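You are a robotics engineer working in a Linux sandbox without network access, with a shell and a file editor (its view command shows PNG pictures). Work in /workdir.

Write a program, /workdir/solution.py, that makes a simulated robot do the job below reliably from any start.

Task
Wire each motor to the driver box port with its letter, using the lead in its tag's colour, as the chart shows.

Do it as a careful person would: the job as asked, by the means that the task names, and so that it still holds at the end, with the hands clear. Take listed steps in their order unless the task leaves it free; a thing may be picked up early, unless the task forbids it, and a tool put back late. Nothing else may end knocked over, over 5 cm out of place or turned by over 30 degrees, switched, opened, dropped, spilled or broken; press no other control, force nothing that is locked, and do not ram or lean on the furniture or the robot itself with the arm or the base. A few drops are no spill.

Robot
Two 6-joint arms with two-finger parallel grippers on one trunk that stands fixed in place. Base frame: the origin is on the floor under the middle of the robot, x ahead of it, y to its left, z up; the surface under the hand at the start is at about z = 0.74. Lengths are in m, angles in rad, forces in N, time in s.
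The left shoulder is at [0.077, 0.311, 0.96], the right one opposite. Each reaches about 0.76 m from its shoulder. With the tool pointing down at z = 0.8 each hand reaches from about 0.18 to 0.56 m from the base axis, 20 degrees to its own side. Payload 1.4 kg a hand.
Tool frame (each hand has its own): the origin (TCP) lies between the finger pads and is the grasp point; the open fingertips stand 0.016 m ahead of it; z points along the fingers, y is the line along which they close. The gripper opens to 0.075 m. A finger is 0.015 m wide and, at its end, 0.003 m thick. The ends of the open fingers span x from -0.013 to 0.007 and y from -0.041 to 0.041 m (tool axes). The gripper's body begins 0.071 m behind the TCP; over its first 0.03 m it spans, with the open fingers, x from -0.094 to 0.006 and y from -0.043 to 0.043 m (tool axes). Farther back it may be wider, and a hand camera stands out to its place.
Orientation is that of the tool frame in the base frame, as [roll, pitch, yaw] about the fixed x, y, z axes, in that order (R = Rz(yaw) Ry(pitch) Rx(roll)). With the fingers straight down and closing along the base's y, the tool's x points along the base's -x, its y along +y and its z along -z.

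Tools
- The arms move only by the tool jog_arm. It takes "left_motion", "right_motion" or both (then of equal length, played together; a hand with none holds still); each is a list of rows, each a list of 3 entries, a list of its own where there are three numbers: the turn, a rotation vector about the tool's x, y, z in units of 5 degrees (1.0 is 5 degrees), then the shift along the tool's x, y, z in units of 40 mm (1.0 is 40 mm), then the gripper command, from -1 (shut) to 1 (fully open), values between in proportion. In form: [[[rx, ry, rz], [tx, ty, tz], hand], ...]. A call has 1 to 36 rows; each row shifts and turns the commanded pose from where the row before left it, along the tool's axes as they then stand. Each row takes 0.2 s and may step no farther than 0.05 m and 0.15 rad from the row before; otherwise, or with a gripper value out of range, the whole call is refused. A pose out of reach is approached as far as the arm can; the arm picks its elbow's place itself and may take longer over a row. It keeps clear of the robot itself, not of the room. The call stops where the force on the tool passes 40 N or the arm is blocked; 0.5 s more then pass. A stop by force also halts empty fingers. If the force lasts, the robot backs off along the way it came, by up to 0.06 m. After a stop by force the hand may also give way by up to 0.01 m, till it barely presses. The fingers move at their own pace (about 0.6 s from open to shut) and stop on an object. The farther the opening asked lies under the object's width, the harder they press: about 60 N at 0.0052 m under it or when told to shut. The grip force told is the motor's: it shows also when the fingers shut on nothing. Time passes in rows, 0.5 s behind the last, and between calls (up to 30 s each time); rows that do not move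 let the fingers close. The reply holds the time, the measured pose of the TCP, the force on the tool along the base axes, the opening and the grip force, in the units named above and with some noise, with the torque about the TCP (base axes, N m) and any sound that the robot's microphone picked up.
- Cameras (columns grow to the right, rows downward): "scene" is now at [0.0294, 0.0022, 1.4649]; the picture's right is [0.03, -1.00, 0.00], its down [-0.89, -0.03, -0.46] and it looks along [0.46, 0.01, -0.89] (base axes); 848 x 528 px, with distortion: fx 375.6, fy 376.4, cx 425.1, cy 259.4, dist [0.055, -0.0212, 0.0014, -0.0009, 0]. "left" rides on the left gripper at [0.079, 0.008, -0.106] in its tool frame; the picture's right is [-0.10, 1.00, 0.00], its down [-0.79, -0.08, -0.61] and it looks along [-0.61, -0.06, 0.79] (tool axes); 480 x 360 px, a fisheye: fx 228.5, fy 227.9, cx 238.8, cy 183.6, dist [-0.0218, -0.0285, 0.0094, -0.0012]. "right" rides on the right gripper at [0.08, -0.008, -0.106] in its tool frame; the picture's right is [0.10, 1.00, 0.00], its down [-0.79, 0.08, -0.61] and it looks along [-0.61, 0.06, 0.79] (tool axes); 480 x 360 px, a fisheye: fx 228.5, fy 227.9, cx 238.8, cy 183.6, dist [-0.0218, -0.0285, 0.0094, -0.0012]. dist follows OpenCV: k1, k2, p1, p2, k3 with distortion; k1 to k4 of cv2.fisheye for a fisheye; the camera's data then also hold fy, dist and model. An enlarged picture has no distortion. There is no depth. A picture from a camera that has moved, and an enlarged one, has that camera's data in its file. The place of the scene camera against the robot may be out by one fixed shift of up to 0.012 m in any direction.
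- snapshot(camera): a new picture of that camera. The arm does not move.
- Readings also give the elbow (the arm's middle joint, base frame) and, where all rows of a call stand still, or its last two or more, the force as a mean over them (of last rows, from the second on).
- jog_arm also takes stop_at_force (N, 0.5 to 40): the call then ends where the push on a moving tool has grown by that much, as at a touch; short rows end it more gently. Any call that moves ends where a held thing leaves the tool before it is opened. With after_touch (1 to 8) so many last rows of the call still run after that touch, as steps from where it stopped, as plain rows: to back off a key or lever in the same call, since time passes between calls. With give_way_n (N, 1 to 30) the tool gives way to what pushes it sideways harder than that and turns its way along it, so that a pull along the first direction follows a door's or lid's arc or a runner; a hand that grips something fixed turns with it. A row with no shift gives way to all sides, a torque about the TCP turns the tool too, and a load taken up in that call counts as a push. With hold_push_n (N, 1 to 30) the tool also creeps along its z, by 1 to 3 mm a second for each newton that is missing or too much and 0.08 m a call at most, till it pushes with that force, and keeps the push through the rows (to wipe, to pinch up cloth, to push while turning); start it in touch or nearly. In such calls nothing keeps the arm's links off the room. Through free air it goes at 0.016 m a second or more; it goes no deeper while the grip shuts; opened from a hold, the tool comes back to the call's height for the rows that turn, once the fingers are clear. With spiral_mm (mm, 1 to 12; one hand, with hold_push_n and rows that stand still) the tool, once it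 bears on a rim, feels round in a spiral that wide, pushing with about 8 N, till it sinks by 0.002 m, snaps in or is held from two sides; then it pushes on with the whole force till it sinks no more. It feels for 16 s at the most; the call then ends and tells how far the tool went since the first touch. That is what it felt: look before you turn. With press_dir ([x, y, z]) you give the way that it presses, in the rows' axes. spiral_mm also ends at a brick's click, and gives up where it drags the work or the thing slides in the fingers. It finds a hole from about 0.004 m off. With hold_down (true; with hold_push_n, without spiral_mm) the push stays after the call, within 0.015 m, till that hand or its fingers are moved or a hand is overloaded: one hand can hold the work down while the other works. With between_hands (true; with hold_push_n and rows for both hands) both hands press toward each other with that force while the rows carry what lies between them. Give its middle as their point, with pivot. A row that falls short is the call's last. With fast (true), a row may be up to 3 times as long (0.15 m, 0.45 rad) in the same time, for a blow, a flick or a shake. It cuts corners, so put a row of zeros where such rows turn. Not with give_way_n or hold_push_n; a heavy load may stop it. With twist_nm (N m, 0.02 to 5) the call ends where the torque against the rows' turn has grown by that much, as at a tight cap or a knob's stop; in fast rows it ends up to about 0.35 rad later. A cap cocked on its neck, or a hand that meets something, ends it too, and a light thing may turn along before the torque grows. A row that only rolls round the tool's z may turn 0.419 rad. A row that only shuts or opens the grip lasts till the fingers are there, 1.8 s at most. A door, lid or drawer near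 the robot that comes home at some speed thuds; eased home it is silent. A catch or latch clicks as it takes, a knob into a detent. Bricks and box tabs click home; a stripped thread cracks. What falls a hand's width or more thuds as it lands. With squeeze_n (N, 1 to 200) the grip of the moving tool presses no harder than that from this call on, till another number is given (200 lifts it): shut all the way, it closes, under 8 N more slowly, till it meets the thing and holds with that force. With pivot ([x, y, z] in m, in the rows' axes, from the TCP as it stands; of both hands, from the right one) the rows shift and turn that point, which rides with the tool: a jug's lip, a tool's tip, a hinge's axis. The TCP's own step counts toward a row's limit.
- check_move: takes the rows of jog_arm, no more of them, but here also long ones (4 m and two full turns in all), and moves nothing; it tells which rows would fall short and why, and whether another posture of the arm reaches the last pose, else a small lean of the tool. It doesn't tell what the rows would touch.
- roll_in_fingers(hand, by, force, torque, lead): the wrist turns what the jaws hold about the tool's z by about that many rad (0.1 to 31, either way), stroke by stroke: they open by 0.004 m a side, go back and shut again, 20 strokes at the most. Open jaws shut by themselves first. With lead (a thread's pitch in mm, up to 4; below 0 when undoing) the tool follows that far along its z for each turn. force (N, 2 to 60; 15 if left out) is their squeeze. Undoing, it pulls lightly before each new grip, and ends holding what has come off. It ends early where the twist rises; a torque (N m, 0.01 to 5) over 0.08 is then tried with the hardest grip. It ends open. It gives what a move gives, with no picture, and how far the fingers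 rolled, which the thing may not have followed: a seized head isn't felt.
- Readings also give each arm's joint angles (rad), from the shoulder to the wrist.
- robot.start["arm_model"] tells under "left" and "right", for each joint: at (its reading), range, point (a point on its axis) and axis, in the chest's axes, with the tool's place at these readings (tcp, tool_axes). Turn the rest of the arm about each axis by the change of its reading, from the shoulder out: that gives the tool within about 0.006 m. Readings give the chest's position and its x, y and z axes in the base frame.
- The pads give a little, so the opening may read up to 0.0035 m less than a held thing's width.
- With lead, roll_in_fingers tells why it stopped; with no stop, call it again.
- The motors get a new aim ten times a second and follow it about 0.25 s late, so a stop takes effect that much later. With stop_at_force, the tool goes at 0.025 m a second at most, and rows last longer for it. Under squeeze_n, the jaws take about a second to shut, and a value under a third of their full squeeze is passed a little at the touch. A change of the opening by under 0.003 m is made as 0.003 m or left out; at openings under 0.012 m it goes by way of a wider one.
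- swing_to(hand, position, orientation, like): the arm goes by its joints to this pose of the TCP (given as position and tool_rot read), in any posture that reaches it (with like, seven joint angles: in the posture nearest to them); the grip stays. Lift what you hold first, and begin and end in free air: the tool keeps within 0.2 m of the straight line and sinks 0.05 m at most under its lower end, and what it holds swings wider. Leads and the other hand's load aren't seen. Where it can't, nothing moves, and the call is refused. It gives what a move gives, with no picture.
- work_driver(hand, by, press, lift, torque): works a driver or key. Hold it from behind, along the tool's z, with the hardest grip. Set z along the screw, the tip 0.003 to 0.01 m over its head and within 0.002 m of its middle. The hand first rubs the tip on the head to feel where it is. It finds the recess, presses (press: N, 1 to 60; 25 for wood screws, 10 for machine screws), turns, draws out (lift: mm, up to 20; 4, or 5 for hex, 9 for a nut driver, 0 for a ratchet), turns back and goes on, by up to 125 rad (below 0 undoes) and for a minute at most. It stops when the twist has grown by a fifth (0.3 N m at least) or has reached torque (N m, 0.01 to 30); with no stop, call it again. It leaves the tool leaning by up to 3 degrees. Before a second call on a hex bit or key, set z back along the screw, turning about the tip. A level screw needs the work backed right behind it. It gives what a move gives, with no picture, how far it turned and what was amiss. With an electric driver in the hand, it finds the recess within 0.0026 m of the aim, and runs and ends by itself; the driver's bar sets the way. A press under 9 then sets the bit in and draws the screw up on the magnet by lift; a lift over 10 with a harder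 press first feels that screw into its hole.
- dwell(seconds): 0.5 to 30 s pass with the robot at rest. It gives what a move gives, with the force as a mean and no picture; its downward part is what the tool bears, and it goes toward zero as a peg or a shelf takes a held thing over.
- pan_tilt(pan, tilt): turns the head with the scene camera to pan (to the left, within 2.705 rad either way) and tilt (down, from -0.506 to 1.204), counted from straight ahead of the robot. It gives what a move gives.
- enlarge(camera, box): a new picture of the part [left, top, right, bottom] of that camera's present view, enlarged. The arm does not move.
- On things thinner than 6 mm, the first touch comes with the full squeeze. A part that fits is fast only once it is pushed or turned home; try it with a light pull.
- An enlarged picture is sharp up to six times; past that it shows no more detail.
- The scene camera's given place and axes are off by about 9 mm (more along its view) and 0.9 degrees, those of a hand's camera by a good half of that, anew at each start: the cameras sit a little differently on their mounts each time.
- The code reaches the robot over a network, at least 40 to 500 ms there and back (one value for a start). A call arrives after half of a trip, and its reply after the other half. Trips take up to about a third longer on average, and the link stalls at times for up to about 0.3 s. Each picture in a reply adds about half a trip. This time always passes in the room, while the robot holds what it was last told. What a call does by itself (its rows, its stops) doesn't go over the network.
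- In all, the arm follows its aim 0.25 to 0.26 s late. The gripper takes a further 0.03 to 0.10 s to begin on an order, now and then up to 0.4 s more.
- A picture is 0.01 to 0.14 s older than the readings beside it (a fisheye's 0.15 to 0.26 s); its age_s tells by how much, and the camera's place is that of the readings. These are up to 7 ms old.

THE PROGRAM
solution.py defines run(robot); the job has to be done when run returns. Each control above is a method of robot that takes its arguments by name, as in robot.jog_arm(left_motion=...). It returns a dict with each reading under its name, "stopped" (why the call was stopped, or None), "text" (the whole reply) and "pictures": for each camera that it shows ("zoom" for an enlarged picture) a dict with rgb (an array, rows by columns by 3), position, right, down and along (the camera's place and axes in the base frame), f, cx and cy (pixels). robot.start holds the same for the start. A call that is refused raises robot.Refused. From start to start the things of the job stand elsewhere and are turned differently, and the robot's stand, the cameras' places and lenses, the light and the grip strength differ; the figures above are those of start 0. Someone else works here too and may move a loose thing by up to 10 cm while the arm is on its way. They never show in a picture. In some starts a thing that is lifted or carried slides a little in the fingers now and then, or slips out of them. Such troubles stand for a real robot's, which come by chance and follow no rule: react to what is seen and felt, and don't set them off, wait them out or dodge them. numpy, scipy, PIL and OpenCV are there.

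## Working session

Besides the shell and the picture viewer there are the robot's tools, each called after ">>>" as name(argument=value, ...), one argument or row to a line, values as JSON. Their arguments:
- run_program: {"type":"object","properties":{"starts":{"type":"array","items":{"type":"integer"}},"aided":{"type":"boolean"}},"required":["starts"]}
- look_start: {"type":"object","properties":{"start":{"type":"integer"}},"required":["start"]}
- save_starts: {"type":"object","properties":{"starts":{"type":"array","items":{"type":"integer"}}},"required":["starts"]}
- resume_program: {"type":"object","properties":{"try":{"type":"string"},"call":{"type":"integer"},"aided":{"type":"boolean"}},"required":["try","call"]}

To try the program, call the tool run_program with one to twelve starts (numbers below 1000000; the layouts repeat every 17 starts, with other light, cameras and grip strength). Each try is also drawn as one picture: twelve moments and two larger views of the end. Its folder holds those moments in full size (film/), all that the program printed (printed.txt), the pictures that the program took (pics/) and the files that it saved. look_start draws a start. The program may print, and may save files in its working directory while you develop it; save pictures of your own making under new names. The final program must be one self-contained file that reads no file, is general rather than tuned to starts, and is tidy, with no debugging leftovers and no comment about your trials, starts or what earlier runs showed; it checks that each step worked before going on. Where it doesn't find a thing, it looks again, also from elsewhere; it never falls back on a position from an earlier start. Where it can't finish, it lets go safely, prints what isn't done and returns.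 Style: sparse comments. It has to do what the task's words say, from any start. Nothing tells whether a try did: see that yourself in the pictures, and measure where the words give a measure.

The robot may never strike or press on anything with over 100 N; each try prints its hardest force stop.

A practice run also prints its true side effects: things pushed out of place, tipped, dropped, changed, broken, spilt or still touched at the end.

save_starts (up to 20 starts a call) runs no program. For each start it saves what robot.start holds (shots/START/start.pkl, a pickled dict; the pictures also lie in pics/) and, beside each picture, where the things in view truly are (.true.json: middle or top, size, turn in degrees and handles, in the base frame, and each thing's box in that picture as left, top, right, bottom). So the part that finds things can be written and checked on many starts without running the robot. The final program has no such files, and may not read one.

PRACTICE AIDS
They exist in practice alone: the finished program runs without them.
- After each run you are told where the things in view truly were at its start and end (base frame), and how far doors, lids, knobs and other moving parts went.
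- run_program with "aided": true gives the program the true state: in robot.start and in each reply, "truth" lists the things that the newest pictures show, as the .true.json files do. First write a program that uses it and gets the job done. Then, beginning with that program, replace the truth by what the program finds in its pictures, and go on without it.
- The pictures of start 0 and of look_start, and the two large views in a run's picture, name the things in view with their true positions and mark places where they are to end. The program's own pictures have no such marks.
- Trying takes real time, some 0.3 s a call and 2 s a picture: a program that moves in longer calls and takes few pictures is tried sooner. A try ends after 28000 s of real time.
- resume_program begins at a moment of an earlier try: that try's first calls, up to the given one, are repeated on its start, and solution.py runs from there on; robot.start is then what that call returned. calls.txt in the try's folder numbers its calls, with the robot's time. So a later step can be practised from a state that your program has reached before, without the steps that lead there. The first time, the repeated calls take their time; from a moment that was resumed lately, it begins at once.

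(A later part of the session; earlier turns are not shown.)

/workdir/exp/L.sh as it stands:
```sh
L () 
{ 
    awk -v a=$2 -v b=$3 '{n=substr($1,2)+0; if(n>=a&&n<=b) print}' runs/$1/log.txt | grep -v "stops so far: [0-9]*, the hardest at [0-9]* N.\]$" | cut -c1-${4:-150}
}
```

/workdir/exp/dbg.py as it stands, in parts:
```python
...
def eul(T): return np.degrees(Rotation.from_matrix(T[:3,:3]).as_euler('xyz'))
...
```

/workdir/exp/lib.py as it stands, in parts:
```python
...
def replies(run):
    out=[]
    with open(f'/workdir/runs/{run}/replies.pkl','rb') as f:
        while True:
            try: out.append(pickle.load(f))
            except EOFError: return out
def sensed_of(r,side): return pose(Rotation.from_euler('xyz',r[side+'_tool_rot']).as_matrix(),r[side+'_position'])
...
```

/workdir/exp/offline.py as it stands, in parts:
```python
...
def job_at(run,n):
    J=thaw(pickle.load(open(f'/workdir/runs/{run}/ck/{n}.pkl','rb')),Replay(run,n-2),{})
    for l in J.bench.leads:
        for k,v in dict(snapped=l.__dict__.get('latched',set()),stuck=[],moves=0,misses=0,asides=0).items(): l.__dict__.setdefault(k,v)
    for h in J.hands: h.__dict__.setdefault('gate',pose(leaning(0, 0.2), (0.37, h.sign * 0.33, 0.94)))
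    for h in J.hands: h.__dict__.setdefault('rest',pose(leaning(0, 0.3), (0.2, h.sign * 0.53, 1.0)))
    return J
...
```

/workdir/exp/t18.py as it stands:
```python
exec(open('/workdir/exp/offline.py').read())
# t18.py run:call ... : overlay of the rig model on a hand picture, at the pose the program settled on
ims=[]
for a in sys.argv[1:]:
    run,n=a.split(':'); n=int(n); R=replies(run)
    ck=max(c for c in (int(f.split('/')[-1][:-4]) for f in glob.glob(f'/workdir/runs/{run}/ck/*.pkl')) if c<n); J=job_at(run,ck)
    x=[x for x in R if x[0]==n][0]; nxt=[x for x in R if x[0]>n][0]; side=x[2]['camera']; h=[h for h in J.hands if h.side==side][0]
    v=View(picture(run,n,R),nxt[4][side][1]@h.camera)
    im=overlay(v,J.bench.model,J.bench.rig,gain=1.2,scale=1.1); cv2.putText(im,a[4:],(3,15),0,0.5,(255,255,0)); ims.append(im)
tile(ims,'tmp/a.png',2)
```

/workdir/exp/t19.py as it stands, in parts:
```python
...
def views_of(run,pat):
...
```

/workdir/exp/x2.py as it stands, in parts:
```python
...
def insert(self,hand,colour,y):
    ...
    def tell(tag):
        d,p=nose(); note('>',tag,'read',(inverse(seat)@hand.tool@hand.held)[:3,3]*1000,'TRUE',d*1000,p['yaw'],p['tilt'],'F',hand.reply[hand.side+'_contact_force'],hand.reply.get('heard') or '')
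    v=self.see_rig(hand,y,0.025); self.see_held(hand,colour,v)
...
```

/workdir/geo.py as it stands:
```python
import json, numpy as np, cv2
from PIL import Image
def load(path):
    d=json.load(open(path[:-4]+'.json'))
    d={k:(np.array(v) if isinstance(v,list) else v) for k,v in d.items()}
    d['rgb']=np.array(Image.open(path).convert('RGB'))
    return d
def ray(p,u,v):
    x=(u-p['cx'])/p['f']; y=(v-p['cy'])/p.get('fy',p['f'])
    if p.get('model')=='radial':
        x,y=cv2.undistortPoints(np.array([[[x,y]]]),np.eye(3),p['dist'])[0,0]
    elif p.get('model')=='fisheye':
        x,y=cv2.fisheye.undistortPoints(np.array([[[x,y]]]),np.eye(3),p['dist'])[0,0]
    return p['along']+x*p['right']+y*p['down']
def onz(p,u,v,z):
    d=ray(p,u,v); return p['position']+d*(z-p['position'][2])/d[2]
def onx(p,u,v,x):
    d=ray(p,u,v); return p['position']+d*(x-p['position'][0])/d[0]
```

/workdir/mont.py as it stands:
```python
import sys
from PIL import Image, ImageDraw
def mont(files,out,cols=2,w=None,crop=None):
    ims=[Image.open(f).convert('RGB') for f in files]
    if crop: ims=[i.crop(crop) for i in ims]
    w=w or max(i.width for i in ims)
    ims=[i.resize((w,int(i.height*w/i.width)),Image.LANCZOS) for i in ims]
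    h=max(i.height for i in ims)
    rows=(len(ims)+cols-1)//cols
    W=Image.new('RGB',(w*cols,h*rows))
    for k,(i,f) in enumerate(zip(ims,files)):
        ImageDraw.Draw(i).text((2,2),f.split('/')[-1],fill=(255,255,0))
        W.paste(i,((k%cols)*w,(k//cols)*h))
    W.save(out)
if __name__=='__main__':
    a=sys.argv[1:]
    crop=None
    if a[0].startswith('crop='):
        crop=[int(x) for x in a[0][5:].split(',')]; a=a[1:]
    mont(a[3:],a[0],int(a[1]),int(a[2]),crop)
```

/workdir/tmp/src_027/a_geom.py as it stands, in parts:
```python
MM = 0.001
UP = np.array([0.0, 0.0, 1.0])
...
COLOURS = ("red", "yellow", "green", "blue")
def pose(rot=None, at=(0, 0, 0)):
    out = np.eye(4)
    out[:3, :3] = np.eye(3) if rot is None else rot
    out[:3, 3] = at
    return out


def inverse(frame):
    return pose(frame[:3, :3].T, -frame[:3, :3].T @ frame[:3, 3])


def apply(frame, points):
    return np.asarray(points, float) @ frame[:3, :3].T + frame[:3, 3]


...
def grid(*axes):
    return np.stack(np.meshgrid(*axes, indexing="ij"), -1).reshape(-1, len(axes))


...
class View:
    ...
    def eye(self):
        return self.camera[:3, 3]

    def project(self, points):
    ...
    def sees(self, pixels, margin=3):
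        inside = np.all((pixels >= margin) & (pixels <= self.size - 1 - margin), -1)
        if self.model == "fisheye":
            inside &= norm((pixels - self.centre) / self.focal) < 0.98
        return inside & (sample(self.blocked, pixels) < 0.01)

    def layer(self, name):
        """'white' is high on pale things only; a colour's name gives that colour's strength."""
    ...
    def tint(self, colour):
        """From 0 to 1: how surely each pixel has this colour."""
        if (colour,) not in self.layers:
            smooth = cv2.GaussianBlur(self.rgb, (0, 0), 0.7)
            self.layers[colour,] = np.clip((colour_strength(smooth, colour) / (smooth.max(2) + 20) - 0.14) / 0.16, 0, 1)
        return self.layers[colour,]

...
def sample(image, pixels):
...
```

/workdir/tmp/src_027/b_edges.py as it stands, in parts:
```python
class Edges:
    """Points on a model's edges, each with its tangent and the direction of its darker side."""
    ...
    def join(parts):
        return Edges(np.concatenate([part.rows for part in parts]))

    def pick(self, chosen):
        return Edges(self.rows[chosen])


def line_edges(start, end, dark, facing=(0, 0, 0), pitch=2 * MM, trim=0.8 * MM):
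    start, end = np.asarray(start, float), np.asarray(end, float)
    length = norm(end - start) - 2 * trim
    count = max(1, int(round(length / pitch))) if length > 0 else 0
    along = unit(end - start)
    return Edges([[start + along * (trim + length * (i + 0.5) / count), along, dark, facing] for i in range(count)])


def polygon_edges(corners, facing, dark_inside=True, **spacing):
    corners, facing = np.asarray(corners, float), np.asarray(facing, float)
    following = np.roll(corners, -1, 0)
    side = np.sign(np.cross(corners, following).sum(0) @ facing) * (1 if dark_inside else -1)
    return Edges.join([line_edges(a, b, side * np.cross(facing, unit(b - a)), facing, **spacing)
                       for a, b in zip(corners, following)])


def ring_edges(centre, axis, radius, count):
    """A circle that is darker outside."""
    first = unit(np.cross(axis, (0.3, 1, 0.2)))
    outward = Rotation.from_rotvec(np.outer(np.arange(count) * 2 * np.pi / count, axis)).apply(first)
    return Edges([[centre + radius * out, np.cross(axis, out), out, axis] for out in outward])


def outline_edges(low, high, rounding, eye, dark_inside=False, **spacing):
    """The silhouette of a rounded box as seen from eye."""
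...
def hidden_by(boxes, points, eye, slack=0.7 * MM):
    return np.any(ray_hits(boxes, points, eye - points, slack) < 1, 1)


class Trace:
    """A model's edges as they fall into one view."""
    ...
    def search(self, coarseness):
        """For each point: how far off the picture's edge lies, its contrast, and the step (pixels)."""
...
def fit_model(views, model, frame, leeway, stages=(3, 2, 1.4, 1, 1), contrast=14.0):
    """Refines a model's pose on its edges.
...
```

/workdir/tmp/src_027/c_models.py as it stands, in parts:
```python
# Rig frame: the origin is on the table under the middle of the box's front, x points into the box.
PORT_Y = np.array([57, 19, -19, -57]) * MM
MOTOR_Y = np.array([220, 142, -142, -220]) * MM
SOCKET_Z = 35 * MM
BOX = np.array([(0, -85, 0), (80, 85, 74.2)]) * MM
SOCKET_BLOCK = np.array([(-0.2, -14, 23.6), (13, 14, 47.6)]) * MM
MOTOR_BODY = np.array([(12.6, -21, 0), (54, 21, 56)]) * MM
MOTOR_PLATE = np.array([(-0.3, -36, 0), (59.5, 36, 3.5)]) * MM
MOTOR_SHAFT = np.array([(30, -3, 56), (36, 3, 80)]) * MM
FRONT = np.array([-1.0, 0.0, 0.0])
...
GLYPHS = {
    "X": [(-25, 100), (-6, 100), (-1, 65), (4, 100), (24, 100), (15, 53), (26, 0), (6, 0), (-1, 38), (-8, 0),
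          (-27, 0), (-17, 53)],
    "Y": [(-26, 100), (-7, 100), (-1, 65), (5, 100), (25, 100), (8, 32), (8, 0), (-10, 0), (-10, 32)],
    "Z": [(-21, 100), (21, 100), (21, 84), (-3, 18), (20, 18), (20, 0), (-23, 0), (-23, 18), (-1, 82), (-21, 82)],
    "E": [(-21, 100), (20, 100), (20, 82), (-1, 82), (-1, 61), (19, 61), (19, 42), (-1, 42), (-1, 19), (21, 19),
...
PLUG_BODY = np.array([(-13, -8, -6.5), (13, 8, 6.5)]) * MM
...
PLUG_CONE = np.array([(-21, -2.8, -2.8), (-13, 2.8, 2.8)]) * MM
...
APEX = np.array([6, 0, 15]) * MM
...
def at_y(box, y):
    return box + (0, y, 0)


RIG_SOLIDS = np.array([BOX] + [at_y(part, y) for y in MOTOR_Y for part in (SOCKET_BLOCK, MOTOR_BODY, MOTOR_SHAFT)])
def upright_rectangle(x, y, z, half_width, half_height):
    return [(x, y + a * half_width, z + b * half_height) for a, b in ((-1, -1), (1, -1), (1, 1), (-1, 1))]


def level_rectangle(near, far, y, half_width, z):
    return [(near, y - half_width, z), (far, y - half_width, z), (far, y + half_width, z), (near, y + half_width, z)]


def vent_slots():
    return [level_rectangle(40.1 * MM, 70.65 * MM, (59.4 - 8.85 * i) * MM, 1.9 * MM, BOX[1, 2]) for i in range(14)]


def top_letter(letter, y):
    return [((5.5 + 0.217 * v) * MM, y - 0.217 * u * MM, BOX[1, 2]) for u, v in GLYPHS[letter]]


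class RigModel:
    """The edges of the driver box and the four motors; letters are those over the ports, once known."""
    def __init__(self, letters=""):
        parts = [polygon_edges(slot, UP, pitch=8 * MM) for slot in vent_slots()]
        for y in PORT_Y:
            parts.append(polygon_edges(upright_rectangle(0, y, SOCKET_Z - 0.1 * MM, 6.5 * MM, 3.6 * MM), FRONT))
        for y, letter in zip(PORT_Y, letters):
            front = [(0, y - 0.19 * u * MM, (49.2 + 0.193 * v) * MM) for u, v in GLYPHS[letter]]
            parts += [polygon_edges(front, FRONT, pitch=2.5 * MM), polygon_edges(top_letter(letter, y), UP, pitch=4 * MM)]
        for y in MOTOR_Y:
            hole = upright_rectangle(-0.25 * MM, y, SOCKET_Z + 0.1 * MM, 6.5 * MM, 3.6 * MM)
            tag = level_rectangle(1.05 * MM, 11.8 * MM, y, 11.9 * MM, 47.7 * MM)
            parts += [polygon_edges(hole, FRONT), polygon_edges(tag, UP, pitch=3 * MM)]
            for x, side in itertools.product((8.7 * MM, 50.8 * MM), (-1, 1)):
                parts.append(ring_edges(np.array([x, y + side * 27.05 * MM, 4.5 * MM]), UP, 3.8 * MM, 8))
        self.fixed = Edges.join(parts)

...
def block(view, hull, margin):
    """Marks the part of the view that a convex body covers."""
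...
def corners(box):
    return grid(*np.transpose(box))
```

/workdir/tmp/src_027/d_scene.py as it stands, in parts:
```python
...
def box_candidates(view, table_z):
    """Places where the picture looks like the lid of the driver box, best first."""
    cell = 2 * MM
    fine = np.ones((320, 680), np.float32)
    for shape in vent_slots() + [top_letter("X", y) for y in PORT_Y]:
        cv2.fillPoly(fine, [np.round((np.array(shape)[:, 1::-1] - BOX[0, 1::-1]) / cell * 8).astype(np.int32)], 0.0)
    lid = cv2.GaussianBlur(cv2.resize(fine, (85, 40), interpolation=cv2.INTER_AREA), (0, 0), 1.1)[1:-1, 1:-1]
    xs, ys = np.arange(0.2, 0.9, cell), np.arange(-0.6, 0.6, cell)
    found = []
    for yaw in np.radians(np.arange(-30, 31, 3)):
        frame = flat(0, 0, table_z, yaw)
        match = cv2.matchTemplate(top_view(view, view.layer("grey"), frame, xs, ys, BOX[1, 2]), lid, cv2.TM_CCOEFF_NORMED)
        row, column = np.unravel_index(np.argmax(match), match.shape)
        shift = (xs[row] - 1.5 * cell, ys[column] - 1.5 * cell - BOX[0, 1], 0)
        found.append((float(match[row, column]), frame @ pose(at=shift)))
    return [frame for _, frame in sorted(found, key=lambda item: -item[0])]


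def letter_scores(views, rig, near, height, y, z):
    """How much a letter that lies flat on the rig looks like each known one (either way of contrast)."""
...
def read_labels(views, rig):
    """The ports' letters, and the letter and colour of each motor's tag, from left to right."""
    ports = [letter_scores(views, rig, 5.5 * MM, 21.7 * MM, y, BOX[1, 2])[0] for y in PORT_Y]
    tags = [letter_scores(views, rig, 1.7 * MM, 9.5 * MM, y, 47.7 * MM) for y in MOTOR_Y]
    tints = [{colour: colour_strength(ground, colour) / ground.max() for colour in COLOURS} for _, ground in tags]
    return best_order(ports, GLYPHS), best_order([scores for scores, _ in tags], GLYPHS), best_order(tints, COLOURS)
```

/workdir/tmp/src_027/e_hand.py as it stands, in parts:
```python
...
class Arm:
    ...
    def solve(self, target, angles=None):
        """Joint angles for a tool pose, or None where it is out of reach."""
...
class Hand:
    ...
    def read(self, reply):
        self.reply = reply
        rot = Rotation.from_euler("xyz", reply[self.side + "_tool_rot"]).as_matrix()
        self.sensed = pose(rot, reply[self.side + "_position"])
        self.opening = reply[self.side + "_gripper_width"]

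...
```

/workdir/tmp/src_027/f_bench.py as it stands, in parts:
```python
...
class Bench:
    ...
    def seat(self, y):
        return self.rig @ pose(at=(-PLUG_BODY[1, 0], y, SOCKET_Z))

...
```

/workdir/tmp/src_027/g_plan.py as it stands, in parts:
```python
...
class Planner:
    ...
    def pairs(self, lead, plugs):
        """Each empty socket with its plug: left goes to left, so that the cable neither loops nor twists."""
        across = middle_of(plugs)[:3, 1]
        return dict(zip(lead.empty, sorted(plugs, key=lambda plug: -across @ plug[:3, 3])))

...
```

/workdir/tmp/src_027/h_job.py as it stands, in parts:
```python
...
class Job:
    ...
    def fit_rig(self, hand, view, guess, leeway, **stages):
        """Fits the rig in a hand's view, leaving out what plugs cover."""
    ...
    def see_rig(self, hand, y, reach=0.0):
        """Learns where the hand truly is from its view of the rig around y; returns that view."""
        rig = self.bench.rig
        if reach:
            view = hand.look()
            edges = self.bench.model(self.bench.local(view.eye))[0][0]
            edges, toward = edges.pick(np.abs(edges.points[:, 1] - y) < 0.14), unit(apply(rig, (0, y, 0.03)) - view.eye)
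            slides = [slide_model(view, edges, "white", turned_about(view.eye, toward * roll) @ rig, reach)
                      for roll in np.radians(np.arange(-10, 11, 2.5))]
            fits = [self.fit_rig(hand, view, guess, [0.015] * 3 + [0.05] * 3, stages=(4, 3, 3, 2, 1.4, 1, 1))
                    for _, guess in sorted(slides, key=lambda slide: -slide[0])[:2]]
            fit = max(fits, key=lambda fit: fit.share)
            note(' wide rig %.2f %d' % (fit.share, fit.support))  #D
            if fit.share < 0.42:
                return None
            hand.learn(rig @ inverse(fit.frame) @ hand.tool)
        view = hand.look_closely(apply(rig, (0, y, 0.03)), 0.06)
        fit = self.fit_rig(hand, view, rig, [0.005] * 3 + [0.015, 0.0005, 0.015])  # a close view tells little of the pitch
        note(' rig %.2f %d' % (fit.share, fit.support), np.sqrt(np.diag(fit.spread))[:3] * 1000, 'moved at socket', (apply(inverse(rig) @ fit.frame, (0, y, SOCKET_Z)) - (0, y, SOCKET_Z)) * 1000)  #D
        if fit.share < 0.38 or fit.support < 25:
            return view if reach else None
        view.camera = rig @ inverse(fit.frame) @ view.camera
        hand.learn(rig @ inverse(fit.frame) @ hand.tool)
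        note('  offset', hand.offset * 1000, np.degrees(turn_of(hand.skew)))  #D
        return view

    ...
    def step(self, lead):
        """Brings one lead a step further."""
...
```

```bash
cd /workdir && cat > exp/t21.py <<'EOF'
exec(open('/workdir/exp/t19.py').read().split("if __name__")[0])
# collect (wide, close) pairs and single close views for the bundle adjustment
data=[]
for run in ['027_start%d'%i for i in (0,1,2,8,10,12,13,16)]:
    W={n:v for J,n,y,v,t in views_of(run,' wide rig')}
    for J,n,y,v,tool in views_of(run,'s.  rig '):
        if n-1 not in W: continue
        w=W[n-1]; w.camera=v.camera=inverse(J.bench.rig)@v.camera
        for u in (v,w):
            for c in COLOURS:
                t=(u.tint(c)>0.5).astype('u1')
                if y is not None: u.blocked=np.maximum(u.blocked,cv2.dilate(t,np.ones((5,5) if u is v else (3,3))).astype('f4'))
            u.layer('white'); u.layers={'white':u.layers['white']}; u.rgb=u.rgb.astype('f2')
        data.append((run,n,y,vars(w),vars(v)))
pickle.dump(data,open('tmp/pairs.pkl','wb')); print(len(data))
EOF
python3 exp/t21.py && cat > exp/t22.py <<'EOF'
exec(open('/workdir/exp/lib.py').read())
data=pickle.load(open('tmp/pairs.pkl','rb'))
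def mk(d): v=object.__new__(View); v.__dict__.update(d); return v
P=dict(hx=0,hz=34.9,hw=6.5,hh=3.6, fx=0,fz=34.9,fw=10.3,fh=7.5,ft=0.35, lx=0,lz=49.2,lh=0.193,lw=0.19,ly=0, bx=0,bz=0,bt=74.2,bw=85,bb=80,
       mx=-0.25,mz=35.1,mw=6.5,mh=3.6, kx=-0.2,kw=14,k0=23.6,k1=47.6,kb=13, t0=1.05,t1=11.8,tw=11.9,tz=47.7, r0=8.7,r1=50.8,ry=27.05,rz=4.5,rr=3.8,
       p0=-0.3,p1=59.5,pw=36,pz=3.5,pb=0, v0=40.1,v1=70.65,vy=59.4,vp=8.85,vw=1.9,vz=74.2, ux=5.5,uh=0.217,uw=0.217,uz=74.2)
def build(p,eye):
    g=lambda *k:[p[i]*MM for i in k]; parts=[]
    for i in range(14): parts.append(polygon_edges(level_rectangle(*g('v0','v1'),(p['vy']-p['vp']*i)*MM,*g('vw','vz')),UP,pitch=8*MM))
    for y,L in zip(PORT_Y,'YXEZ'):
        parts.append(polygon_edges(upright_rectangle(p['hx']*MM,y,*g('hz','hw','hh')),FRONT))
        for s in (1,-1): parts.append(polygon_edges(upright_rectangle(p['fx']*MM,y,p['fz']*MM,(p['fw']+s*p['ft'])*MM,(p['fh']+s*p['ft'])*MM),FRONT,dark_inside=s>0,pitch=3.7*MM))
        parts.append(polygon_edges([(p['lx']*MM,y+(p['ly']-p['lw']*u)*MM,(p['lz']+p['lh']*v)*MM) for u,v in GLYPHS[L]],FRONT,pitch=2.5*MM))
        parts.append(polygon_edges([((p['ux']+p['uh']*v)*MM,y-p['uw']*u*MM,p['uz']*MM) for u,v in GLYPHS[L]],UP,pitch=4*MM))
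    parts.append(outline_edges(np.array([p['bx'],-p['bw'],p['bz']])*MM,np.array([p['bb'],p['bw'],p['bt']])*MM,2*MM,eye,pitch=8*MM))
    for y in MOTOR_Y:
        parts+=[polygon_edges(upright_rectangle(p['mx']*MM,y,*g('mz','mw','mh')),FRONT),polygon_edges(level_rectangle(*g('t0','t1'),y,*g('tw','tz')),UP,pitch=3*MM)]
        for x,s in itertools.product(g('r0','r1'),(-1,1)): parts.append(ring_edges(np.array([x,y+s*p['ry']*MM,p['rz']*MM]),UP,p['rr']*MM,8))
        parts.append(outline_edges(*at_y(np.array([(p['kx'],-p['kw'],p['k0']),(p['kb'],p['kw'],p['k1'])])*MM,y),0.8*MM,eye,pitch=2.5*MM))
        parts.append(outline_edges(*at_y(np.array([(p['p0'],-p['pw'],p['pb']),(p['p1'],p['pw'],p['pz'])])*MM,y),0.5*MM,eye,dark_inside=True,pitch=6*MM))
    return Edges.join(parts)
def one(a):
    (run,n,y,w,v),frame,p,co=a; views=[mk(w),mk(v)]; eye=apply(inverse(frame),views[0].eye); E=build(p,eye); vis=~hidden_by(RIG_SOLIDS,E.points,eye,1.1*MM)
    frame=fit_model(views,lambda e:[(E.pick(vis),'white')],frame,[0.01]*3+[0.05]*3,stages=(3,2,1.4,1) if co else (1.4,1)).frame
    D=[]
    for k in p:
        e=build({**p,k:p[k]+1e-6},eye); D.append((e.points-E.points)[vis]/1e-6 if len(e.rows)==len(E.rows) else 0*E.points[vis])
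    D=np.array(D); A=[];r=[];W=[]
    for u in views:
        t=Trace(u,frame,E.pick(vis),'white'); off,st,step=t.search(1.3); J=t.jacobian/step[:,None]
        A.append(np.c_[J,np.einsum('nj,knj->nk',J[:,:3],D[:,t.kept])]); r.append(off/step); W.append(np.clip(st/14-0.3,0,1)*np.maximum(1-(off/step/4.5)**2,0)**2)
    A,r,W=map(np.concatenate,(A,r,W)); N=A.T@(A*W[:,None]); b=A.T@(W*r); K=N[6:,:6]@np.linalg.inv(N[:6,:6])
    return frame,N[6:,6:]-K@N[:6,6:],b[6:]-K@b[:6],np.mean(np.abs(r)<1.2)
if __name__=='__main__':
    from multiprocessing import Pool
    p=dict(P); frames=[np.eye(4)]*len(data); keys=list(P)
    sig=np.array([0.0001 if k in('hz',) else 0.003 if k in('lh','lw','uh','uw') else 0.01 if k=='vp' else 0.001 if k=='hx' else 0.3 for k in keys])
    with Pool(8) as pool:
        for it in range(7):
            out=pool.map(one,[(d,f,p,it==0) for d,f in zip(data,frames)]); frames=[o[0] for o in out]
            N=sum(o[1] for o in out)+np.diag(sig**-2.); b=sum(o[2] for o in out)-np.array([p[k]-P[k] for k in keys])*sig**-2.
            d=np.linalg.solve(N,b); p={k:p[k]+x for k,x in zip(keys,d)}; print(it,'%.3f'%np.mean([o[3] for o in out]),'%.2f'%np.abs(d).max(),flush=True)
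    sd=np.sqrt(np.diag(np.linalg.inv(N)))
    print('; '.join('%s %g>%.*f(%.2f)'%(k,P[k],4 if P[k] and abs(P[k])<0.25 else 2,p[k],s) for k,s in zip(keys,sd)))
    pickle.dump((p,frames),open('tmp/bundle.pkl','wb'))
EOF
nproc; time OMP_NUM_THREADS=1 python3 exp/t22.py
```

```text
83
2
0 0.661 0.88
1 0.728 0.32
2 0.726 0.23
3 0.729 0.28
4 0.727 0.05
5 0.725 0.13
6 0.730 0.12
hx 0>-0.00(0.00); hz 34.9>34.90(0.00); hw 6.5>6.56(0.02); hh 3.6>3.55(0.01); fx 0>0.63(0.06); fz 34.9>34.80(0.02); fw 10.3>10.38(0.01); fh 7.5>7.46(0.01); ft 0.35>0.58(0.01); lx 0>0.27(0.05); lz 49.2>48.79(0.02); lh 0.193>0.1911(0.00); lw 0.19>0.1906(0.00); ly 0>-0.01(0.01); bx 0>1.22(0.07); bz 0>0.45(0.03); bt 74.2>74.15(0.04); bw 85>85.31(0.02); bb 80>78.83(0.20); mx -0.25>0.01(0.05); mz 35.1>34.89(0.02); mw 6.5>6.58(0.01); mh 3.6>3.57(0.01); kx -0.2>0.0695(0.05); kw 14>14.08(0.01); k0 23.6>23.10(0.02); k1 47.6>46.75(0.02); kb 13>13.09(0.05); t0 1.05>0.86(0.13); t1 11.8>11.01(0.13); tw 11.9>11.77(0.02); tz 47.7>48.02(0.08); r0 8.7>9.74(0.06); r1 50.8>51.43(0.08); ry 27.05>27.04(0.01); rz 4.5>3.45(0.02); rr 3.8>3.78(0.01); p0 -0.3>0.28(0.06); p1 59.5>60.38(0.09); pw 36>35.94(0.01); pz 3.5>2.14(0.03); pb 0>-1.13(0.02); v0 40.1>40.06(0.28); v1 70.65>70.67(0.29); vy 59.4>59.32(0.15); vp 8.85>8.86(0.01); vw 1.9>2.42(0.14); vz 74.2>73.63(0.16); ux 5.5>5.42(0.25); uh 0.217>0.2180(0.00); uw 0.217>0.2189(0.00); uz 74.2>74.00(0.14)
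real	5m20.988s
user	10m30.093s
sys	0m2.865s
```

```bash
cd /workdir && cat > exp/t23.py <<'EOF'
exec(open('/workdir/exp/t22.py').read().split("if __name__")[0])
p,frames=pickle.load(open('tmp/bundle.pkl','rb'))
c=0.1; ys,zs=np.arange(56,-56,-c),np.arange(14,0,-c); g=grid(zs,ys)*MM; out=[]
for sel in (lambda y:y is not None and abs(y)<0.1, lambda y:y is None):
    acc=W=0
    for (run,n,y,w,v),f in zip(data,frames):
        if not sel(y): continue
        v=mk(v); px=v.project(apply(f,np.c_[0*g[:,0]+0.8*MM,g[:,1],g[:,0]-1.1*MM])); k=v.sees(px).reshape(len(zs),-1); acc=acc+sample(v.layer('white'),px).reshape(len(zs),-1)*k; W=W+k
    out.append(acc/np.maximum(W,1))
Image.fromarray(np.clip(np.vstack(out)*1.5,0,255).astype('u1')).save('tmp/a.png')
im=out[0]; prof=im[(zs>5.2)&(zs<10.5)]; dark=np.percentile(prof,85,axis=0); bg=np.median(im[(zs>12.5)]); lo=dark.min(); m=dark<(bg+lo)/2
e=np.flatnonzero(np.diff(m.astype(int))); print([(round(float(ys[a]+ys[b])/2-c/2,2),round(float(ys[a]-ys[b]),1)) for a,b in zip(e[::2],e[1::2])])
for y0 in (-4.3,): col=im[:,np.abs(ys-y0)<0.3].mean(1); print(zs[np.flatnonzero(np.diff((col<(bg+lo)/2).astype(int)))]-c/2)
EOF
python3 exp/t23.py
```

```text
[(48.4, 1.1), (42.95, 1.0), (40.2, 0.3), (35.75, 0.4), (31.1, 1.5), (26.6, 1.3), (22.35, 1.0), (19.4, 1.7), (15.55, 0.8), (9.8, 1.5), (5.75, 0.6), (2.7, 1.5), (-1.25, 0.4), (-4.45, 1.4), (-13.35, 1.4), (-19.85, 1.4), (-23.75, 0.4), (-29.55, 1.4), (-33.55, 0.6), (-36.75, 0.4), (-41.25, 0.4)]
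[11.85  5.05  2.15]
```

View /workdir/tmp/a.png

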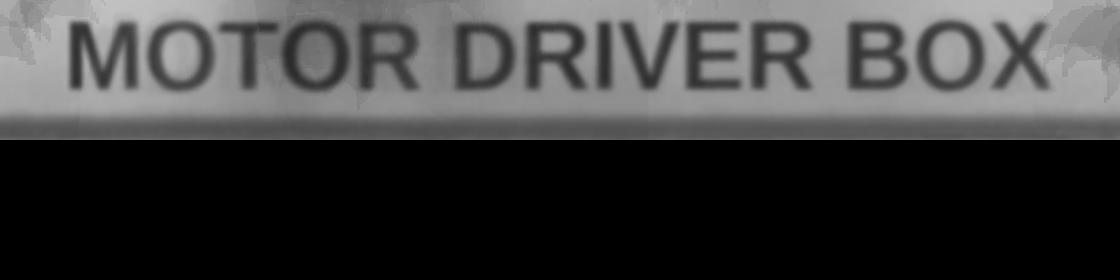

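```bash
cd /workdir && python3 - <<'EOF'
p='src/c_models.py'; s=open(p).read()
def rep(a,b):
    global s
    assert s.count(a)==1,a
    s=s.replace(a,b)
rep("# Rig frame: the origin is on the table under the middle of the box's front, x points into the box.","# Rig frame: the origin is on the table under the middle of the row of ports, x points into the box.")
rep("SOCKET_Z = 35 * MM","SOCKET_Z = 36 * MM")
rep("BOX = np.array([(0, -85, 0), (80, 85, 74.2)]) * MM","BOX = np.array([(1.2, -85.3, 1.5), (79.5, 85.3, 75.2)]) * MM")
rep("SOCKET_BLOCK = np.array([(-0.2, -14, 23.6), (13, 14, 47.6)]) * MM","SOCKET_BLOCK = np.array([(0, -14.1, 24.2), (13.1, 14.1, 47.9)]) * MM")
rep("MOTOR_BODY = np.array([(12.6, -21, 0), (54, 21, 56)]) * MM","MOTOR_BODY = np.array([(12.6, -21, 0), (54, 21, 57)]) * MM")
rep("MOTOR_PLATE = np.array([(-0.3, -36, 0), (59.5, 36, 3.5)]) * MM","MOTOR_PLATE = np.array([(0.3, -36, 0), (60.4, 36, 3.25)]) * MM")
rep("MOTOR_SHAFT = np.array([(30, -3, 56), (36, 3, 80)]) * MM","MOTOR_SHAFT = np.array([(30, -3, 57), (36, 3, 81)]) * MM\nTAG_Z = 49 * MM\nLABEL_STROKES = np.array([48.4, 31.1, 19.4, 9.8, 2.7, -4.45, -13.35, -19.85, -29.55]) * MM")
rep("(59.4 - 8.85 * i) * MM, 1.9 * MM","(59.3 - 8.86 * i) * MM, 2.1 * MM")
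old=s[s.index("        for y in PORT_Y:\n            parts.append(polygon_edges(upright"):s.index("        self.fixed = Edges.join(parts)")]
rep(old,'''        for y in np.r_[PORT_Y, MOTOR_Y]:
            parts.append(polygon_edges(upright_rectangle(0, y, SOCKET_Z, 6.57 * MM, 3.56 * MM), FRONT))
        for y, side in itertools.product(PORT_Y, (-1, 1)):
            rim = upright_rectangle(0.6 * MM, y, 35.9 * MM, (10.38 + 0.58 * side) * MM, (7.46 + 0.58 * side) * MM)
            parts.append(polygon_edges(rim, FRONT, dark_inside=side > 0, pitch=3.7 * MM))
        for y in LABEL_STROKES + 0.75 * MM:
            parts.append(line_edges((0.8 * MM, y, 5 * MM), (0.8 * MM, y, 11.5 * MM), (0, -1, 0), FRONT))
        for y, letter in zip(PORT_Y, letters):
            front = [(0.3 * MM, y - 0.191 * u * MM, (49.9 + 0.191 * v) * MM) for u, v in GLYPHS[letter]]
            parts += [polygon_edges(front, FRONT, pitch=2.5 * MM), polygon_edges(top_letter(letter, y), UP, pitch=4 * MM)]
        for y in MOTOR_Y:
            parts.append(polygon_edges(level_rectangle(0.9 * MM, 11.1 * MM, y, 11.8 * MM, TAG_Z), UP, pitch=3 * MM))
            for x, side in itertools.product((9.75 * MM, 51.4 * MM), (-1, 1)):
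                parts.append(ring_edges(np.array([x, y + side * 27.05 * MM, 4.55 * MM]), UP, 3.8 * MM, 8))
''')
open(p,'w').write(s)
p='src/d_scene.py'; s=open(p).read()
rep("shift = (xs[row] - 1.5 * cell, ys[column]","shift = (xs[row] - 1.5 * cell - BOX[0, 0], ys[column]")
rep("letter_scores(views, rig, 1.7 * MM, 9.5 * MM, y, 47.7 * MM)","letter_scores(views, rig, 1.4 * MM, 9.3 * MM, y, TAG_Z)")
open(p,'w').write(s)
EOF
cat > exp/t24.py <<'EOF'
exec(open('/workdir/exp/t19.py').read().split("if __name__")[0])
# refit the 'near' pictures with the present model; compare the plug with truth
def job(run):
    out=[]; M=RigModel('YXEZ'); L={}; 
    for l in open(f'/workdir/runs/{run}/log.txt'):
        if 'CARRY' in l: col=l.split()[3]
        if ' near ' in l and 'TRUE' in l: L[int(l.split()[0][1:])]=([float(x) for x in re.findall(r'-?\d+\.?\d*',l.split(']',1)[1])],col)
    seen={}
    for J,n,y,v,tool in views_of(run,'s.  rig '):
        if n not in L or n-seen.get(y,0)<5: continue
        seen[y]=n; a,col=L[n]; b=J.bench; true=np.array([round(b.rig[0,3]/0.05-0.2)*50+10,round(b.rig[1,3]/0.05)*50,740])+(-13,y*1000,36)
        plug=b.rig@pose(at=(-0.013,y,0.035))@pose(Rotation.from_euler('xyz',a[6:9],degrees=True).as_matrix(),np.array(a[3:6])*MM)
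        ck=max(c for c in (int(f.split('/')[-1][:-4]) for f in glob.glob(f'/workdir/runs/{run}/ck/*.pkl')) if c<n); K=job_at(run,ck)
        for q in [plug]+[b.seat(s) for l in K.bench.leads for s in l.seated]: block(v,apply(q,np.r_[corners(PLUG_BODY),corners(PLUG_CONE)]),0.7*MM)
        row=[]
        for pitch in (0.0005,0.015):
            f=fit_model([v],M,b.rig,[0.005]*3+[0.015,pitch,0.015],stages=(3,2,2,1.4,1,1)); e=inverse(f.frame@pose(at=(-0.013,y,SOCKET_Z)))@plug
            row+=[*(np.array(a[9:12])-true-e[:3,3]*1000),a[12]+90-eul(e)[2],90-a[13]-eul(e)[1],f.share]
        out.append((y,run[9:],n,row))
    return out
from multiprocessing import Pool
with Pool(2) as pool: rows=sum(pool.map(job,['027_start%d'%i for i in (0,1,2,6,8,10,11,12,13,14,15,16)]),[])
np.set_printoptions(precision=1)
for y in sorted({r[0] for r in rows}):
    b=np.array([r[3] for r in rows if r[0]==y]); print('%.3f'%y,len(b),'pinned',b.mean(0)[:6],b.std(0)[:5],'free',b.mean(0)[6:],b.std(0)[6:11])
for r in rows:
    if max(np.abs(r[3][7:9]))>1.3: print(r[:3],np.array(r[3]))
EOF
time OMP_NUM_THREADS=1 python3 exp/t24.py
```

```text
-0.220 27 pinned [ 0.8 -0.2  0.2  0.4  0.8  0.6] [1.2 0.4 0.4 1.  0.5] free [ 0.8 -0.2 -0.5  0.4  0.1  0.7] [1.2 0.4 0.4 0.9 0.4]
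-0.142 23 pinned [ 1.1 -0.3 -0.  -0.   0.6  0.6] [1.1 0.5 0.6 0.9 0.8] free [ 1.2 -0.4 -0.4  0.   0.2  0.6] [1.1 0.5 0.5 0.9 0.8]
-0.057 29 pinned [-0.3 -0.3  0.1  0.   1.1  0.7] [0.8 0.3 0.4 0.9 0.4] free [-1.  -0.3 -0.1 -0.1  0.2  0.8] [0.7 0.3 0.3 0.9 0.4]
-0.019 40 pinned [0.1 0.  0.5 0.8 1.7 0.8] [0.9 0.4 0.5 1.3 0.4] free [-0.4 -0.   0.1  1.   0.6  0.9] [0.9 0.3 0.5 1.3 0.5]
0.019 38 pinned [-0.2 -0.3  0.5  0.1  1.6  0.8] [1.  0.4 0.4 1.1 0.5] free [-0.5 -0.3  0.   0.1  0.4  0.9] [0.9 0.4 0.3 1.1 0.3]
0.057 39 pinned [-0.2 -0.1  0.4 -0.6  1.2  0.7] [1.3 0.6 0.5 2.  0.4] free [-1.4 -0.2  0.1 -0.2  0.1  0.7] [1.1 0.5 0.5 2.1 0.3]
0.142 21 pinned [ 0.4 -0.1  0.3  0.3  0.7  0.6] [1.3 0.4 0.5 1.  0.5] free [ 0.6 -0.1 -0.4  0.4  0.1  0.7] [1.1 0.4 0.4 1.1 0.4]
0.220 21 pinned [ 0.2 -0.2  0.6  0.4  1.   0.6] [1.3 0.5 0.4 1.2 0.5] free [ 0.1  0.  -0.1  0.3  0.1  0.7] [1.3 0.4 0.3 1.2 0.4]
(-0.14200000000000002, '0', 358) [ 0.8 -1.4 -0.3  0.  -0.   0.7  0.8 -1.4 -0.5  0.  -0.2  0.6]
(-0.019, '6', 169) [ 1.2 -0.5  2.2  0.   1.8  0.8  1.  -0.5  2.1  0.   1.3  0.9]
(-0.22, '8', 217) [-2.5 -1.3  0.2 -0.4  1.1  0.7 -2.4 -1.4 -0.1 -0.4  0.7  0.7]
(-0.14200000000000002, '8', 357) [-1.1 -0.2  1.9 -0.4  1.   0.6 -0.9 -0.3  1.3 -0.4  0.4  0.7]
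(-0.14200000000000002, '15', 441) [ 1.3 -0.1 -0.9  0.4  1.9  0.5  1.5 -0.1 -1.4  0.3  1.4  0.6]
real	0m24.789s
user	0m46.973s
sys	0m0.825s
```

```bash
cd /workdir && python3 - <<'EOF'
p='src/h_job.py'; s=open(p).read()
a="        fit = self.fit_rig(hand, view, rig, [0.005] * 3 + [0.015, 0.0005, 0.015])  # a close view tells little of the pitch\n"
assert a in s
s=s.replace(a,"        fit = self.fit_rig(hand, view, rig, [0.005] * 3 + [0.015] * 3, stages=(3, 2, 2, 1.4, 1, 1))\n")
open(p,'w').write(s)
EOF
. exp/L.sh; L 027_start11 92 106 150 | grep -v offset; L 027_start11 265 293 150 | grep -v offset | tail -22;  L 027_start15 265 275 150;  L 027_start15 403 415 150
```

```text
[93 130s]  seen [7.1 0.2 1.2] [ 2.3 -6.2 -1.1] 1.00 0.94
[95 131s]  plug 1.00 0.91 [ 2.2 -6.1 48.7] miss [ 5.1  2.3 15.9]
[98 134s]  plug 0.99 0.85 [ 2.  -6.1 48.7] miss [ 2.4  0.6 -0.2]
[101 137s]   held fit poor 0.28 15
[102 137s]   held [-4.3 -0.2  1.6] [ 0.8 -5.8 -0.8] 1.00 38 0.0152
[104 141s]  wide rig 0.66 368
[105 141s]  rig 0.89 48 [0.4 0.1 0.1] moved at socket [ 5.4 -0.2 -0.7]
[105 141s]   held [-3.4 -0.4  1.4] [ 0.4 -6.  -1.4] 1.00 39 0.0152
[105 141s] SETBACK the blue plug is held badly
[265 327s] CARRY yellow left 0.057 [-25.3 422.9   6.5] [  0.    0.  -19.3] [-25.3 422.9  36.5] [  0.    0.  -19.3] [-35.7 422.9  41.5] [  0.    0.  -1
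[267 334s]  seen [  3.1 -20.1  -0.7] [-3.7 -0.8  0.1] 0.99 0.96
[269 336s]  plug 1.00 0.94 [ -5.1  -0.2 -20.4] miss [-0.2 -4.1 18.9]
[274 340s]  plug 0.94 0.92 [ -4.9  -0.4 -20.9] miss [-1.8 -5.2  0.5]
[279 345s]  plug 0.93 0.90 [ -4.9  -0.3 -20.4] miss [-1.  -5.1 -0.7]
[284 350s]  plug 0.93 0.91 [ -5.2  -0.3 -20.2] miss [-0.9 -5.1 -0.8]
[291 357s]   held fit poor 0.25 5
[292 357s]   held [ -1.3 -12.1   4.2] [-3.8 10.3 -1.3] 0.13 2 0.0152
[292 357s] SETBACK the yellow plug is not in the fingers as it should be
[265 368s] CHECKPOINT 265 
[265 368s] plug yellow [-123.5  389.2    6.4] [  0.1  -1.  -45.4] 1.00 0.94
[265 368s] plug yellow [-98.1 358.    6.3] [  0.2  -1.1 -78.6] 0.75 0.95
[266 368s] CARRY yellow left 0.057 [-123.5  389.2    6.5] [  0.    0.  -45.4] [-123.5  389.2   36.5] [  0.    0.  -45.4] [-80.  77.  55.] [0. 0. 0.] [
[268 374s] SETBACK the yellow plug is not where it was seen
[271 377s] CHECKPOINT 271 
[271 377s] plug yellow [-123.6  389.2    6.4] [  0.1  -1.  -45.2] 1.00 0.94
[271 377s] plug yellow [-98.2 358.1   6.3] [ -0.   -1.3 -78.8] 0.72 0.95
[272 377s] CARRY yellow left 0.057 [-123.6  389.2    6.5] [  0.    0.  -45.2] [-123.6  389.2   36.5] [  0.    0.  -45.2] [-80.  77.  55.] [0. 0. 0.] [
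[274 383s] SETBACK the yellow plug is not where it was seen
[403 544s] CHECKPOINT 403 
[403 544s] plug green [-104.5 -162.7    6.4] [  0.4   0.5 -48.7] 0.87 0.93
[404 544s] CARRY green right -0.14200000000000002 [-104.5 -162.7    6.5] [  0.    0.  -48.7] [-104.5 -162.7   36.5] [  0.    0.  -48.7] [ -58. -142.  
[406 550s]  seen [ 2.6 -4.   0. ] [-0.5 -2.   0.7] 1.00 0.92
[408 552s]  plug 1.00 0.90 [ -0.9  -2.1 -47.5] miss [ 3.2  0.  18.9]
[410 554s]  plug 0.94 0.78 [ -0.3  -2.1 -46.7] miss [ 1.6 -1.6 -0.4]
[413 557s]   held fit poor 0.94 16
[414 557s]   held [ 1.1 -0.1 -2.5] [-0.5 22.5  0.4] 0.47 8 0.0149
[414 557s] SETBACK the green plug is not in the fingers as it should be
```

```bash
cd /workdir && python3 mont.py tmp/a.png 4 1400 runs/027_start11/p/{0098,0105,0267,0284,0292}_*.jpg runs/027_start15/p/{0268,0410,0414}_*.jpg
```

```text
(no output)
```

View /workdir/tmp/a.png

```text
read_image /workdir/tmp/a.png failed: ret.returncode=1, ret.stderr=b'convert: the picture is 5600x2800 pixels; each side may be at most 4096\n'
```

```bash
cd /workdir && python3 mont.py tmp/a.png 4 320 runs/027_start11/p/{0098,0105,0267,0284,0292}_*.jpg runs/027_start15/p/{0268,0410,0414}_*.jpg
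```

```text
(no output)
```

View /workdir/tmp/a.png

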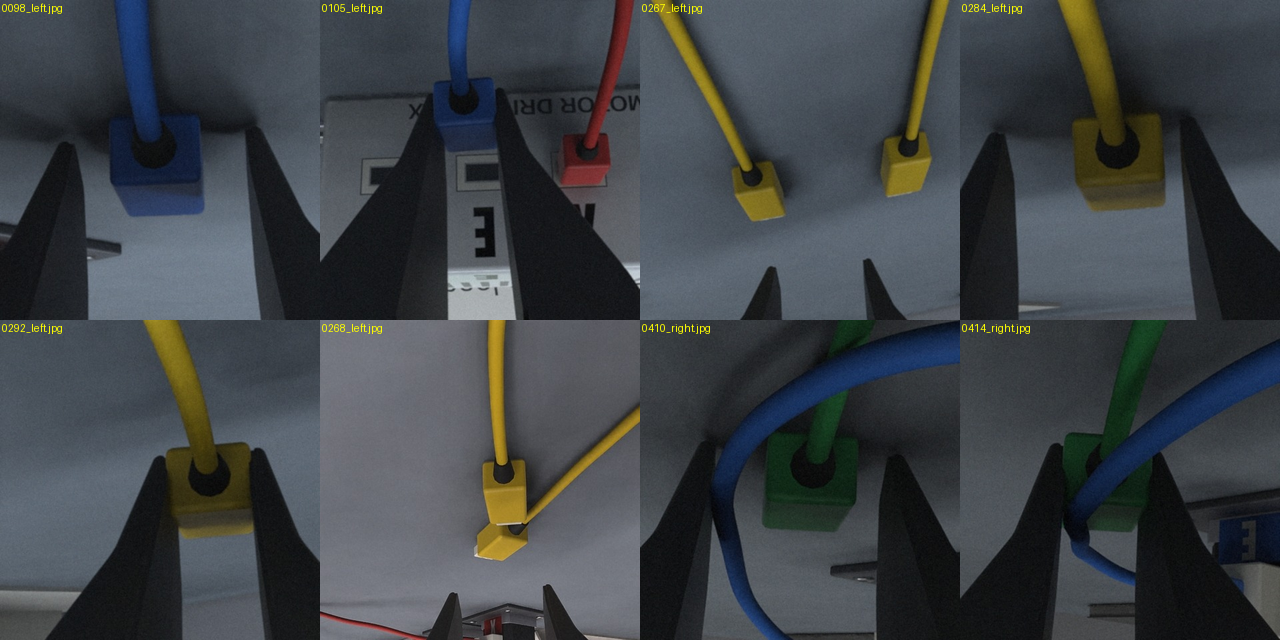

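```bash
cd /workdir && cat > exp/t25.py <<'EOF'
exec(open('/workdir/exp/lib.py').read())
import re
np.set_printoptions(precision=1)
for d in sorted(glob.glob('/workdir/runs/%s_start*'%sys.argv[1])):
    run=d.split('/')[-1]; R={x[0]:x for x in replies(run)}
    for l in open(d+'/log.txt'):
        w=l.split()
        if 'TOW' in l: side=w[4]; g=[float(x) for x in re.findall(r'-?\d+\.?\d*',l.split(side)[1])[:6]]
        if ' cable ' in l and 'SETB' not in l:
            n=int(w[0][1:]); a=[R[k] for k in range(n-3,n) if k in R and side+'_contact_force' in R[k][3]][-1]; b=R[n+1]; c=R[n+2]
            T=sensed_of(b[3],side); aim=c[4][side][0]
            print(run[9:],n,side[0],'at',T[:2,3].round(2)*100,'F',np.array(a[3][side+'_contact_force']),np.array(b[3][side+'_contact_force']),'apex read z %.1f aim %.1f offset %.1f'%((apply(T,APEX)[2]-.74)*1000,(apply(aim,APEX)[2]-.74)*1000,(c[4][side][1][2,3]-T[2,3])*1000),'STOP' if b[3]['stopped'] else '')
EOF
python3 exp/t25.py 027
```

```text
0 21 r at [ 44. -27.] F [ 1.  -0.2  3.8] [-1.8 -0.5  5.7] apex read z -0.6 aim -8.5 offset -3.5 
10 22 r at [ 44. -40.] F [ 0.5 -0.5  2.2] [-2.7 -0.2  5.1] apex read z -0.7 aim -7.7 offset -4.3 
10 34 r at [ 54. -40.] F [-3.4 -0.4  2.1] [-1.3  0.1  2.8] apex read z -0.1 aim -7.7 offset -4.3 
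10 46 r at [ 33. -62.] F [ 1.5 -1.4  1.9] [-3.   3.3  6.3] apex read z 0.7 aim -7.7 offset -4.3 
10 74 r at [ 33. -15.] F [0.6 0.  2.8] [-1.1 -0.9  7.7] apex read z 0.0 aim -7.7 offset -4.3 
10 127 l at [37. 23.] F [0.1 1.  1.9] [-2.8 -0.5  8.2] apex read z 3.9 aim -3.5 offset -8.4 
10 139 l at [49. 23.] F [-1.5  0.9  1.9] [ 2.6 -0.3  4.9] apex read z 4.1 aim -3.5 offset -8.4 
10 167 r at [34. -3.] F [2.5 0.4 2.4] [-1.1 -0.9 10.6] apex read z 3.1 aim -11.9 offset -0.0 
10 179 l at [30. -4.] F [-5.   7.5  0.6] [0.4 1.3 6.4] apex read z 6.9 aim -3.5 offset -8.4 
11 332 l at [31. 51.] F [ 0.4 -0.2  1.9] [-1.5 -0.2 -0.1] apex read z -1.7 aim -22.8 offset 11.1 STOP
12 21 r at [ 44. -26.] F [-0.4  0.2  2.3] [ 0.5 -0.6  4.1] apex read z 0.2 aim -6.4 offset -5.5 
12 93 l at [52. 30.] F [4.3 0.  2.3] [-1.1 -0.9  3.7] apex read z 3.4 aim -4.8 offset -7.2 
13 21 r at [ 41. -21.] F [-0.5  0.4  2.2] [ 0.4 -0.1  5.8] apex read z 2.6 aim -5.8 offset -6.2 
13 131 r at [31. 10.] F [ 0.9 -1.   4.5] [ 0.6 -0.6  4.4] apex read z 5.6 aim -1.7 offset -10.3 
14 77 l at [52. 29.] F [0.9 0.3 1.6] [-1.6 -0.1  6.2] apex read z 4.1 aim -5.0 offset -7.1 
15 22 r at [ 44. -33.] F [-7.   0.7  1.4] [-3.2 -0.6  4.5] apex read z -1.3 aim -6.6 offset -5.3 
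15 34 l at [ 30. -12.] F [-3.4  7.2  2.4] [0.2 1.6 3.1] apex read z 3.9 aim -6.0 offset -6.0 
15 45 r at [ 44. -19.] F [-2.3 -0.9  2.3] [-3.1 -0.2  4.3] apex read z -0.7 aim -6.6 offset -5.3 
15 57 r at [ 45. -18.] F [-7.5 -2.1  1.9] [-4.8  0.   6.6] apex read z -0.9 aim -6.6 offset -5.3 
15 125 l at [39. 40.] F [-2.5 -0.4  2.5] [-1.4 -1.2  6. ] apex read z 2.1 aim -6.0 offset -6.0 
15 137 l at [35. 53.] F [-1.1 -0.1  3.1] [-2.8 -2.   8.5] apex read z 2.7 aim -6.0 offset -6.0 
15 281 l at [34. 53.] F [0.6 0.1 4.7] [-2.7 -2.2  7.4] apex read z 2.9 aim -5.7 offset -6.4 
16 22 r at [ 42. -39.] F [ 1.1 -0.8  2.6] [ 0.4 -0.8  5.2] apex read z 0.8 aim -6.9 offset -5.1 
16 34 r at [ 44. -32.] F [-0.4  0.7  2.8] [0.2 0.3 6.5] apex read z 0.5 aim -6.9 offset -5.1 
16 102 l at [32. 36.] F [ 0.9 -0.3  1.5] [-2.1 -1.9 11.4] apex read z 0.8 aim -6.2 offset -5.7 
2 21 r at [ 52. -36.] F [ 2.1 -0.9  1.8] [ 4.3 -0.1  4.7] apex read z 5.6 aim -6.7 offset -5.3 
2 37 r at [ 35. -36.] F [ 0.  -0.5  1.6] [-7.   1.  12.8] apex read z 3.9 aim -6.7 offset -5.3 
2 65 l at [ 33. -10.] F [ 1.5 -2.5  1.3] [0.4 0.3 4.3] apex read z 3.3 aim -8.4 offset -3.6 
6 21 r at [ 43. -33.] F [0.9 0.2 2.7] [-1.4  0.6  4.7] apex read z 2.8 aim -4.2 offset -7.7 
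6 34 l at [41. 36.] F [-1.5  0.7  2. ] [-1.2 -0.4  7.4] apex read z 3.0 aim -5.3 offset -6.7 
6 47 l at [37. 38.] F [0.2 0.6 2.2] [-0.5  0.4  0.7] apex read z 4.3 aim -5.3 offset -6.7 STOP
6 62 r at [ 36. -41.] F [-4.3  0.6  3.3] [-3.1  0.3  9.8] apex read z 2.9 aim -4.2 offset -7.7 
6 126 l at [50. 27.] F [1.7 1.2 2.9] [-0.2  0.1  4.7] apex read z 2.9 aim -5.3 offset -6.7 
6 376 l at [34.  4.] F [ 4.9 -3.8  1.7] [-1.   0.9  4.4] apex read z 2.2 aim -3.5 offset -8.6 
6 422 r at [45. -7.] F [-4.5 -1.9  3.4] [-1.5  0.1  6. ] apex read z 5.5 aim -4.4 offset -7.6 
6 487 l at [32.  0.] F [ 0.5 -0.2  2.7] [ 0.7 -0.9  5.1] apex read z 4.2 aim -3.5 offset -8.6 
6 547 l at [31.  5.] F [ 2.9 -4.7  1. ] [-0.9  1.   5.4] apex read z 2.7 aim -3.5 offset -8.6 
6 580 l at [32. -3.] F [-1.   0.9  2.9] [ 5.3 -4.2  2. ] apex read z 4.8 aim -3.5 offset -8.6 
6 592 l at [31.  4.] F [ 0.2 -0.1  3.4] [-1.6  0.7  4.5] apex read z 2.3 aim -3.5 offset -8.6 
6 634 l at [32. -2.] F [ 0.7 -0.5  2.6] [-1.3  2.2  5.5] apex read z 4.5 aim -3.5 offset -8.6 
6 646 l at [32.  3.] F [ 0.  -0.3  2. ] [-1.5  1.1  4.4] apex read z 2.8 aim -3.5 offset -8.6 
6 697 l at [31. -3.] F [ 1.7 -1.9  1.7] [-0.3  1.4  5.8] apex read z 4.5 aim -3.5 offset -8.6 
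8 78 l at [41. 41.] F [2.1 1.4 0.9] [-0.1 -0.2  0.4] apex read z -0.8 aim -13.2 offset 1.3 STOP
8 92 l at [52. 39.] F [-6.3 -0.5  2.4] [-3.1 -0.3  5. ] apex read z -0.9 aim -13.2 offset 1.3 
```

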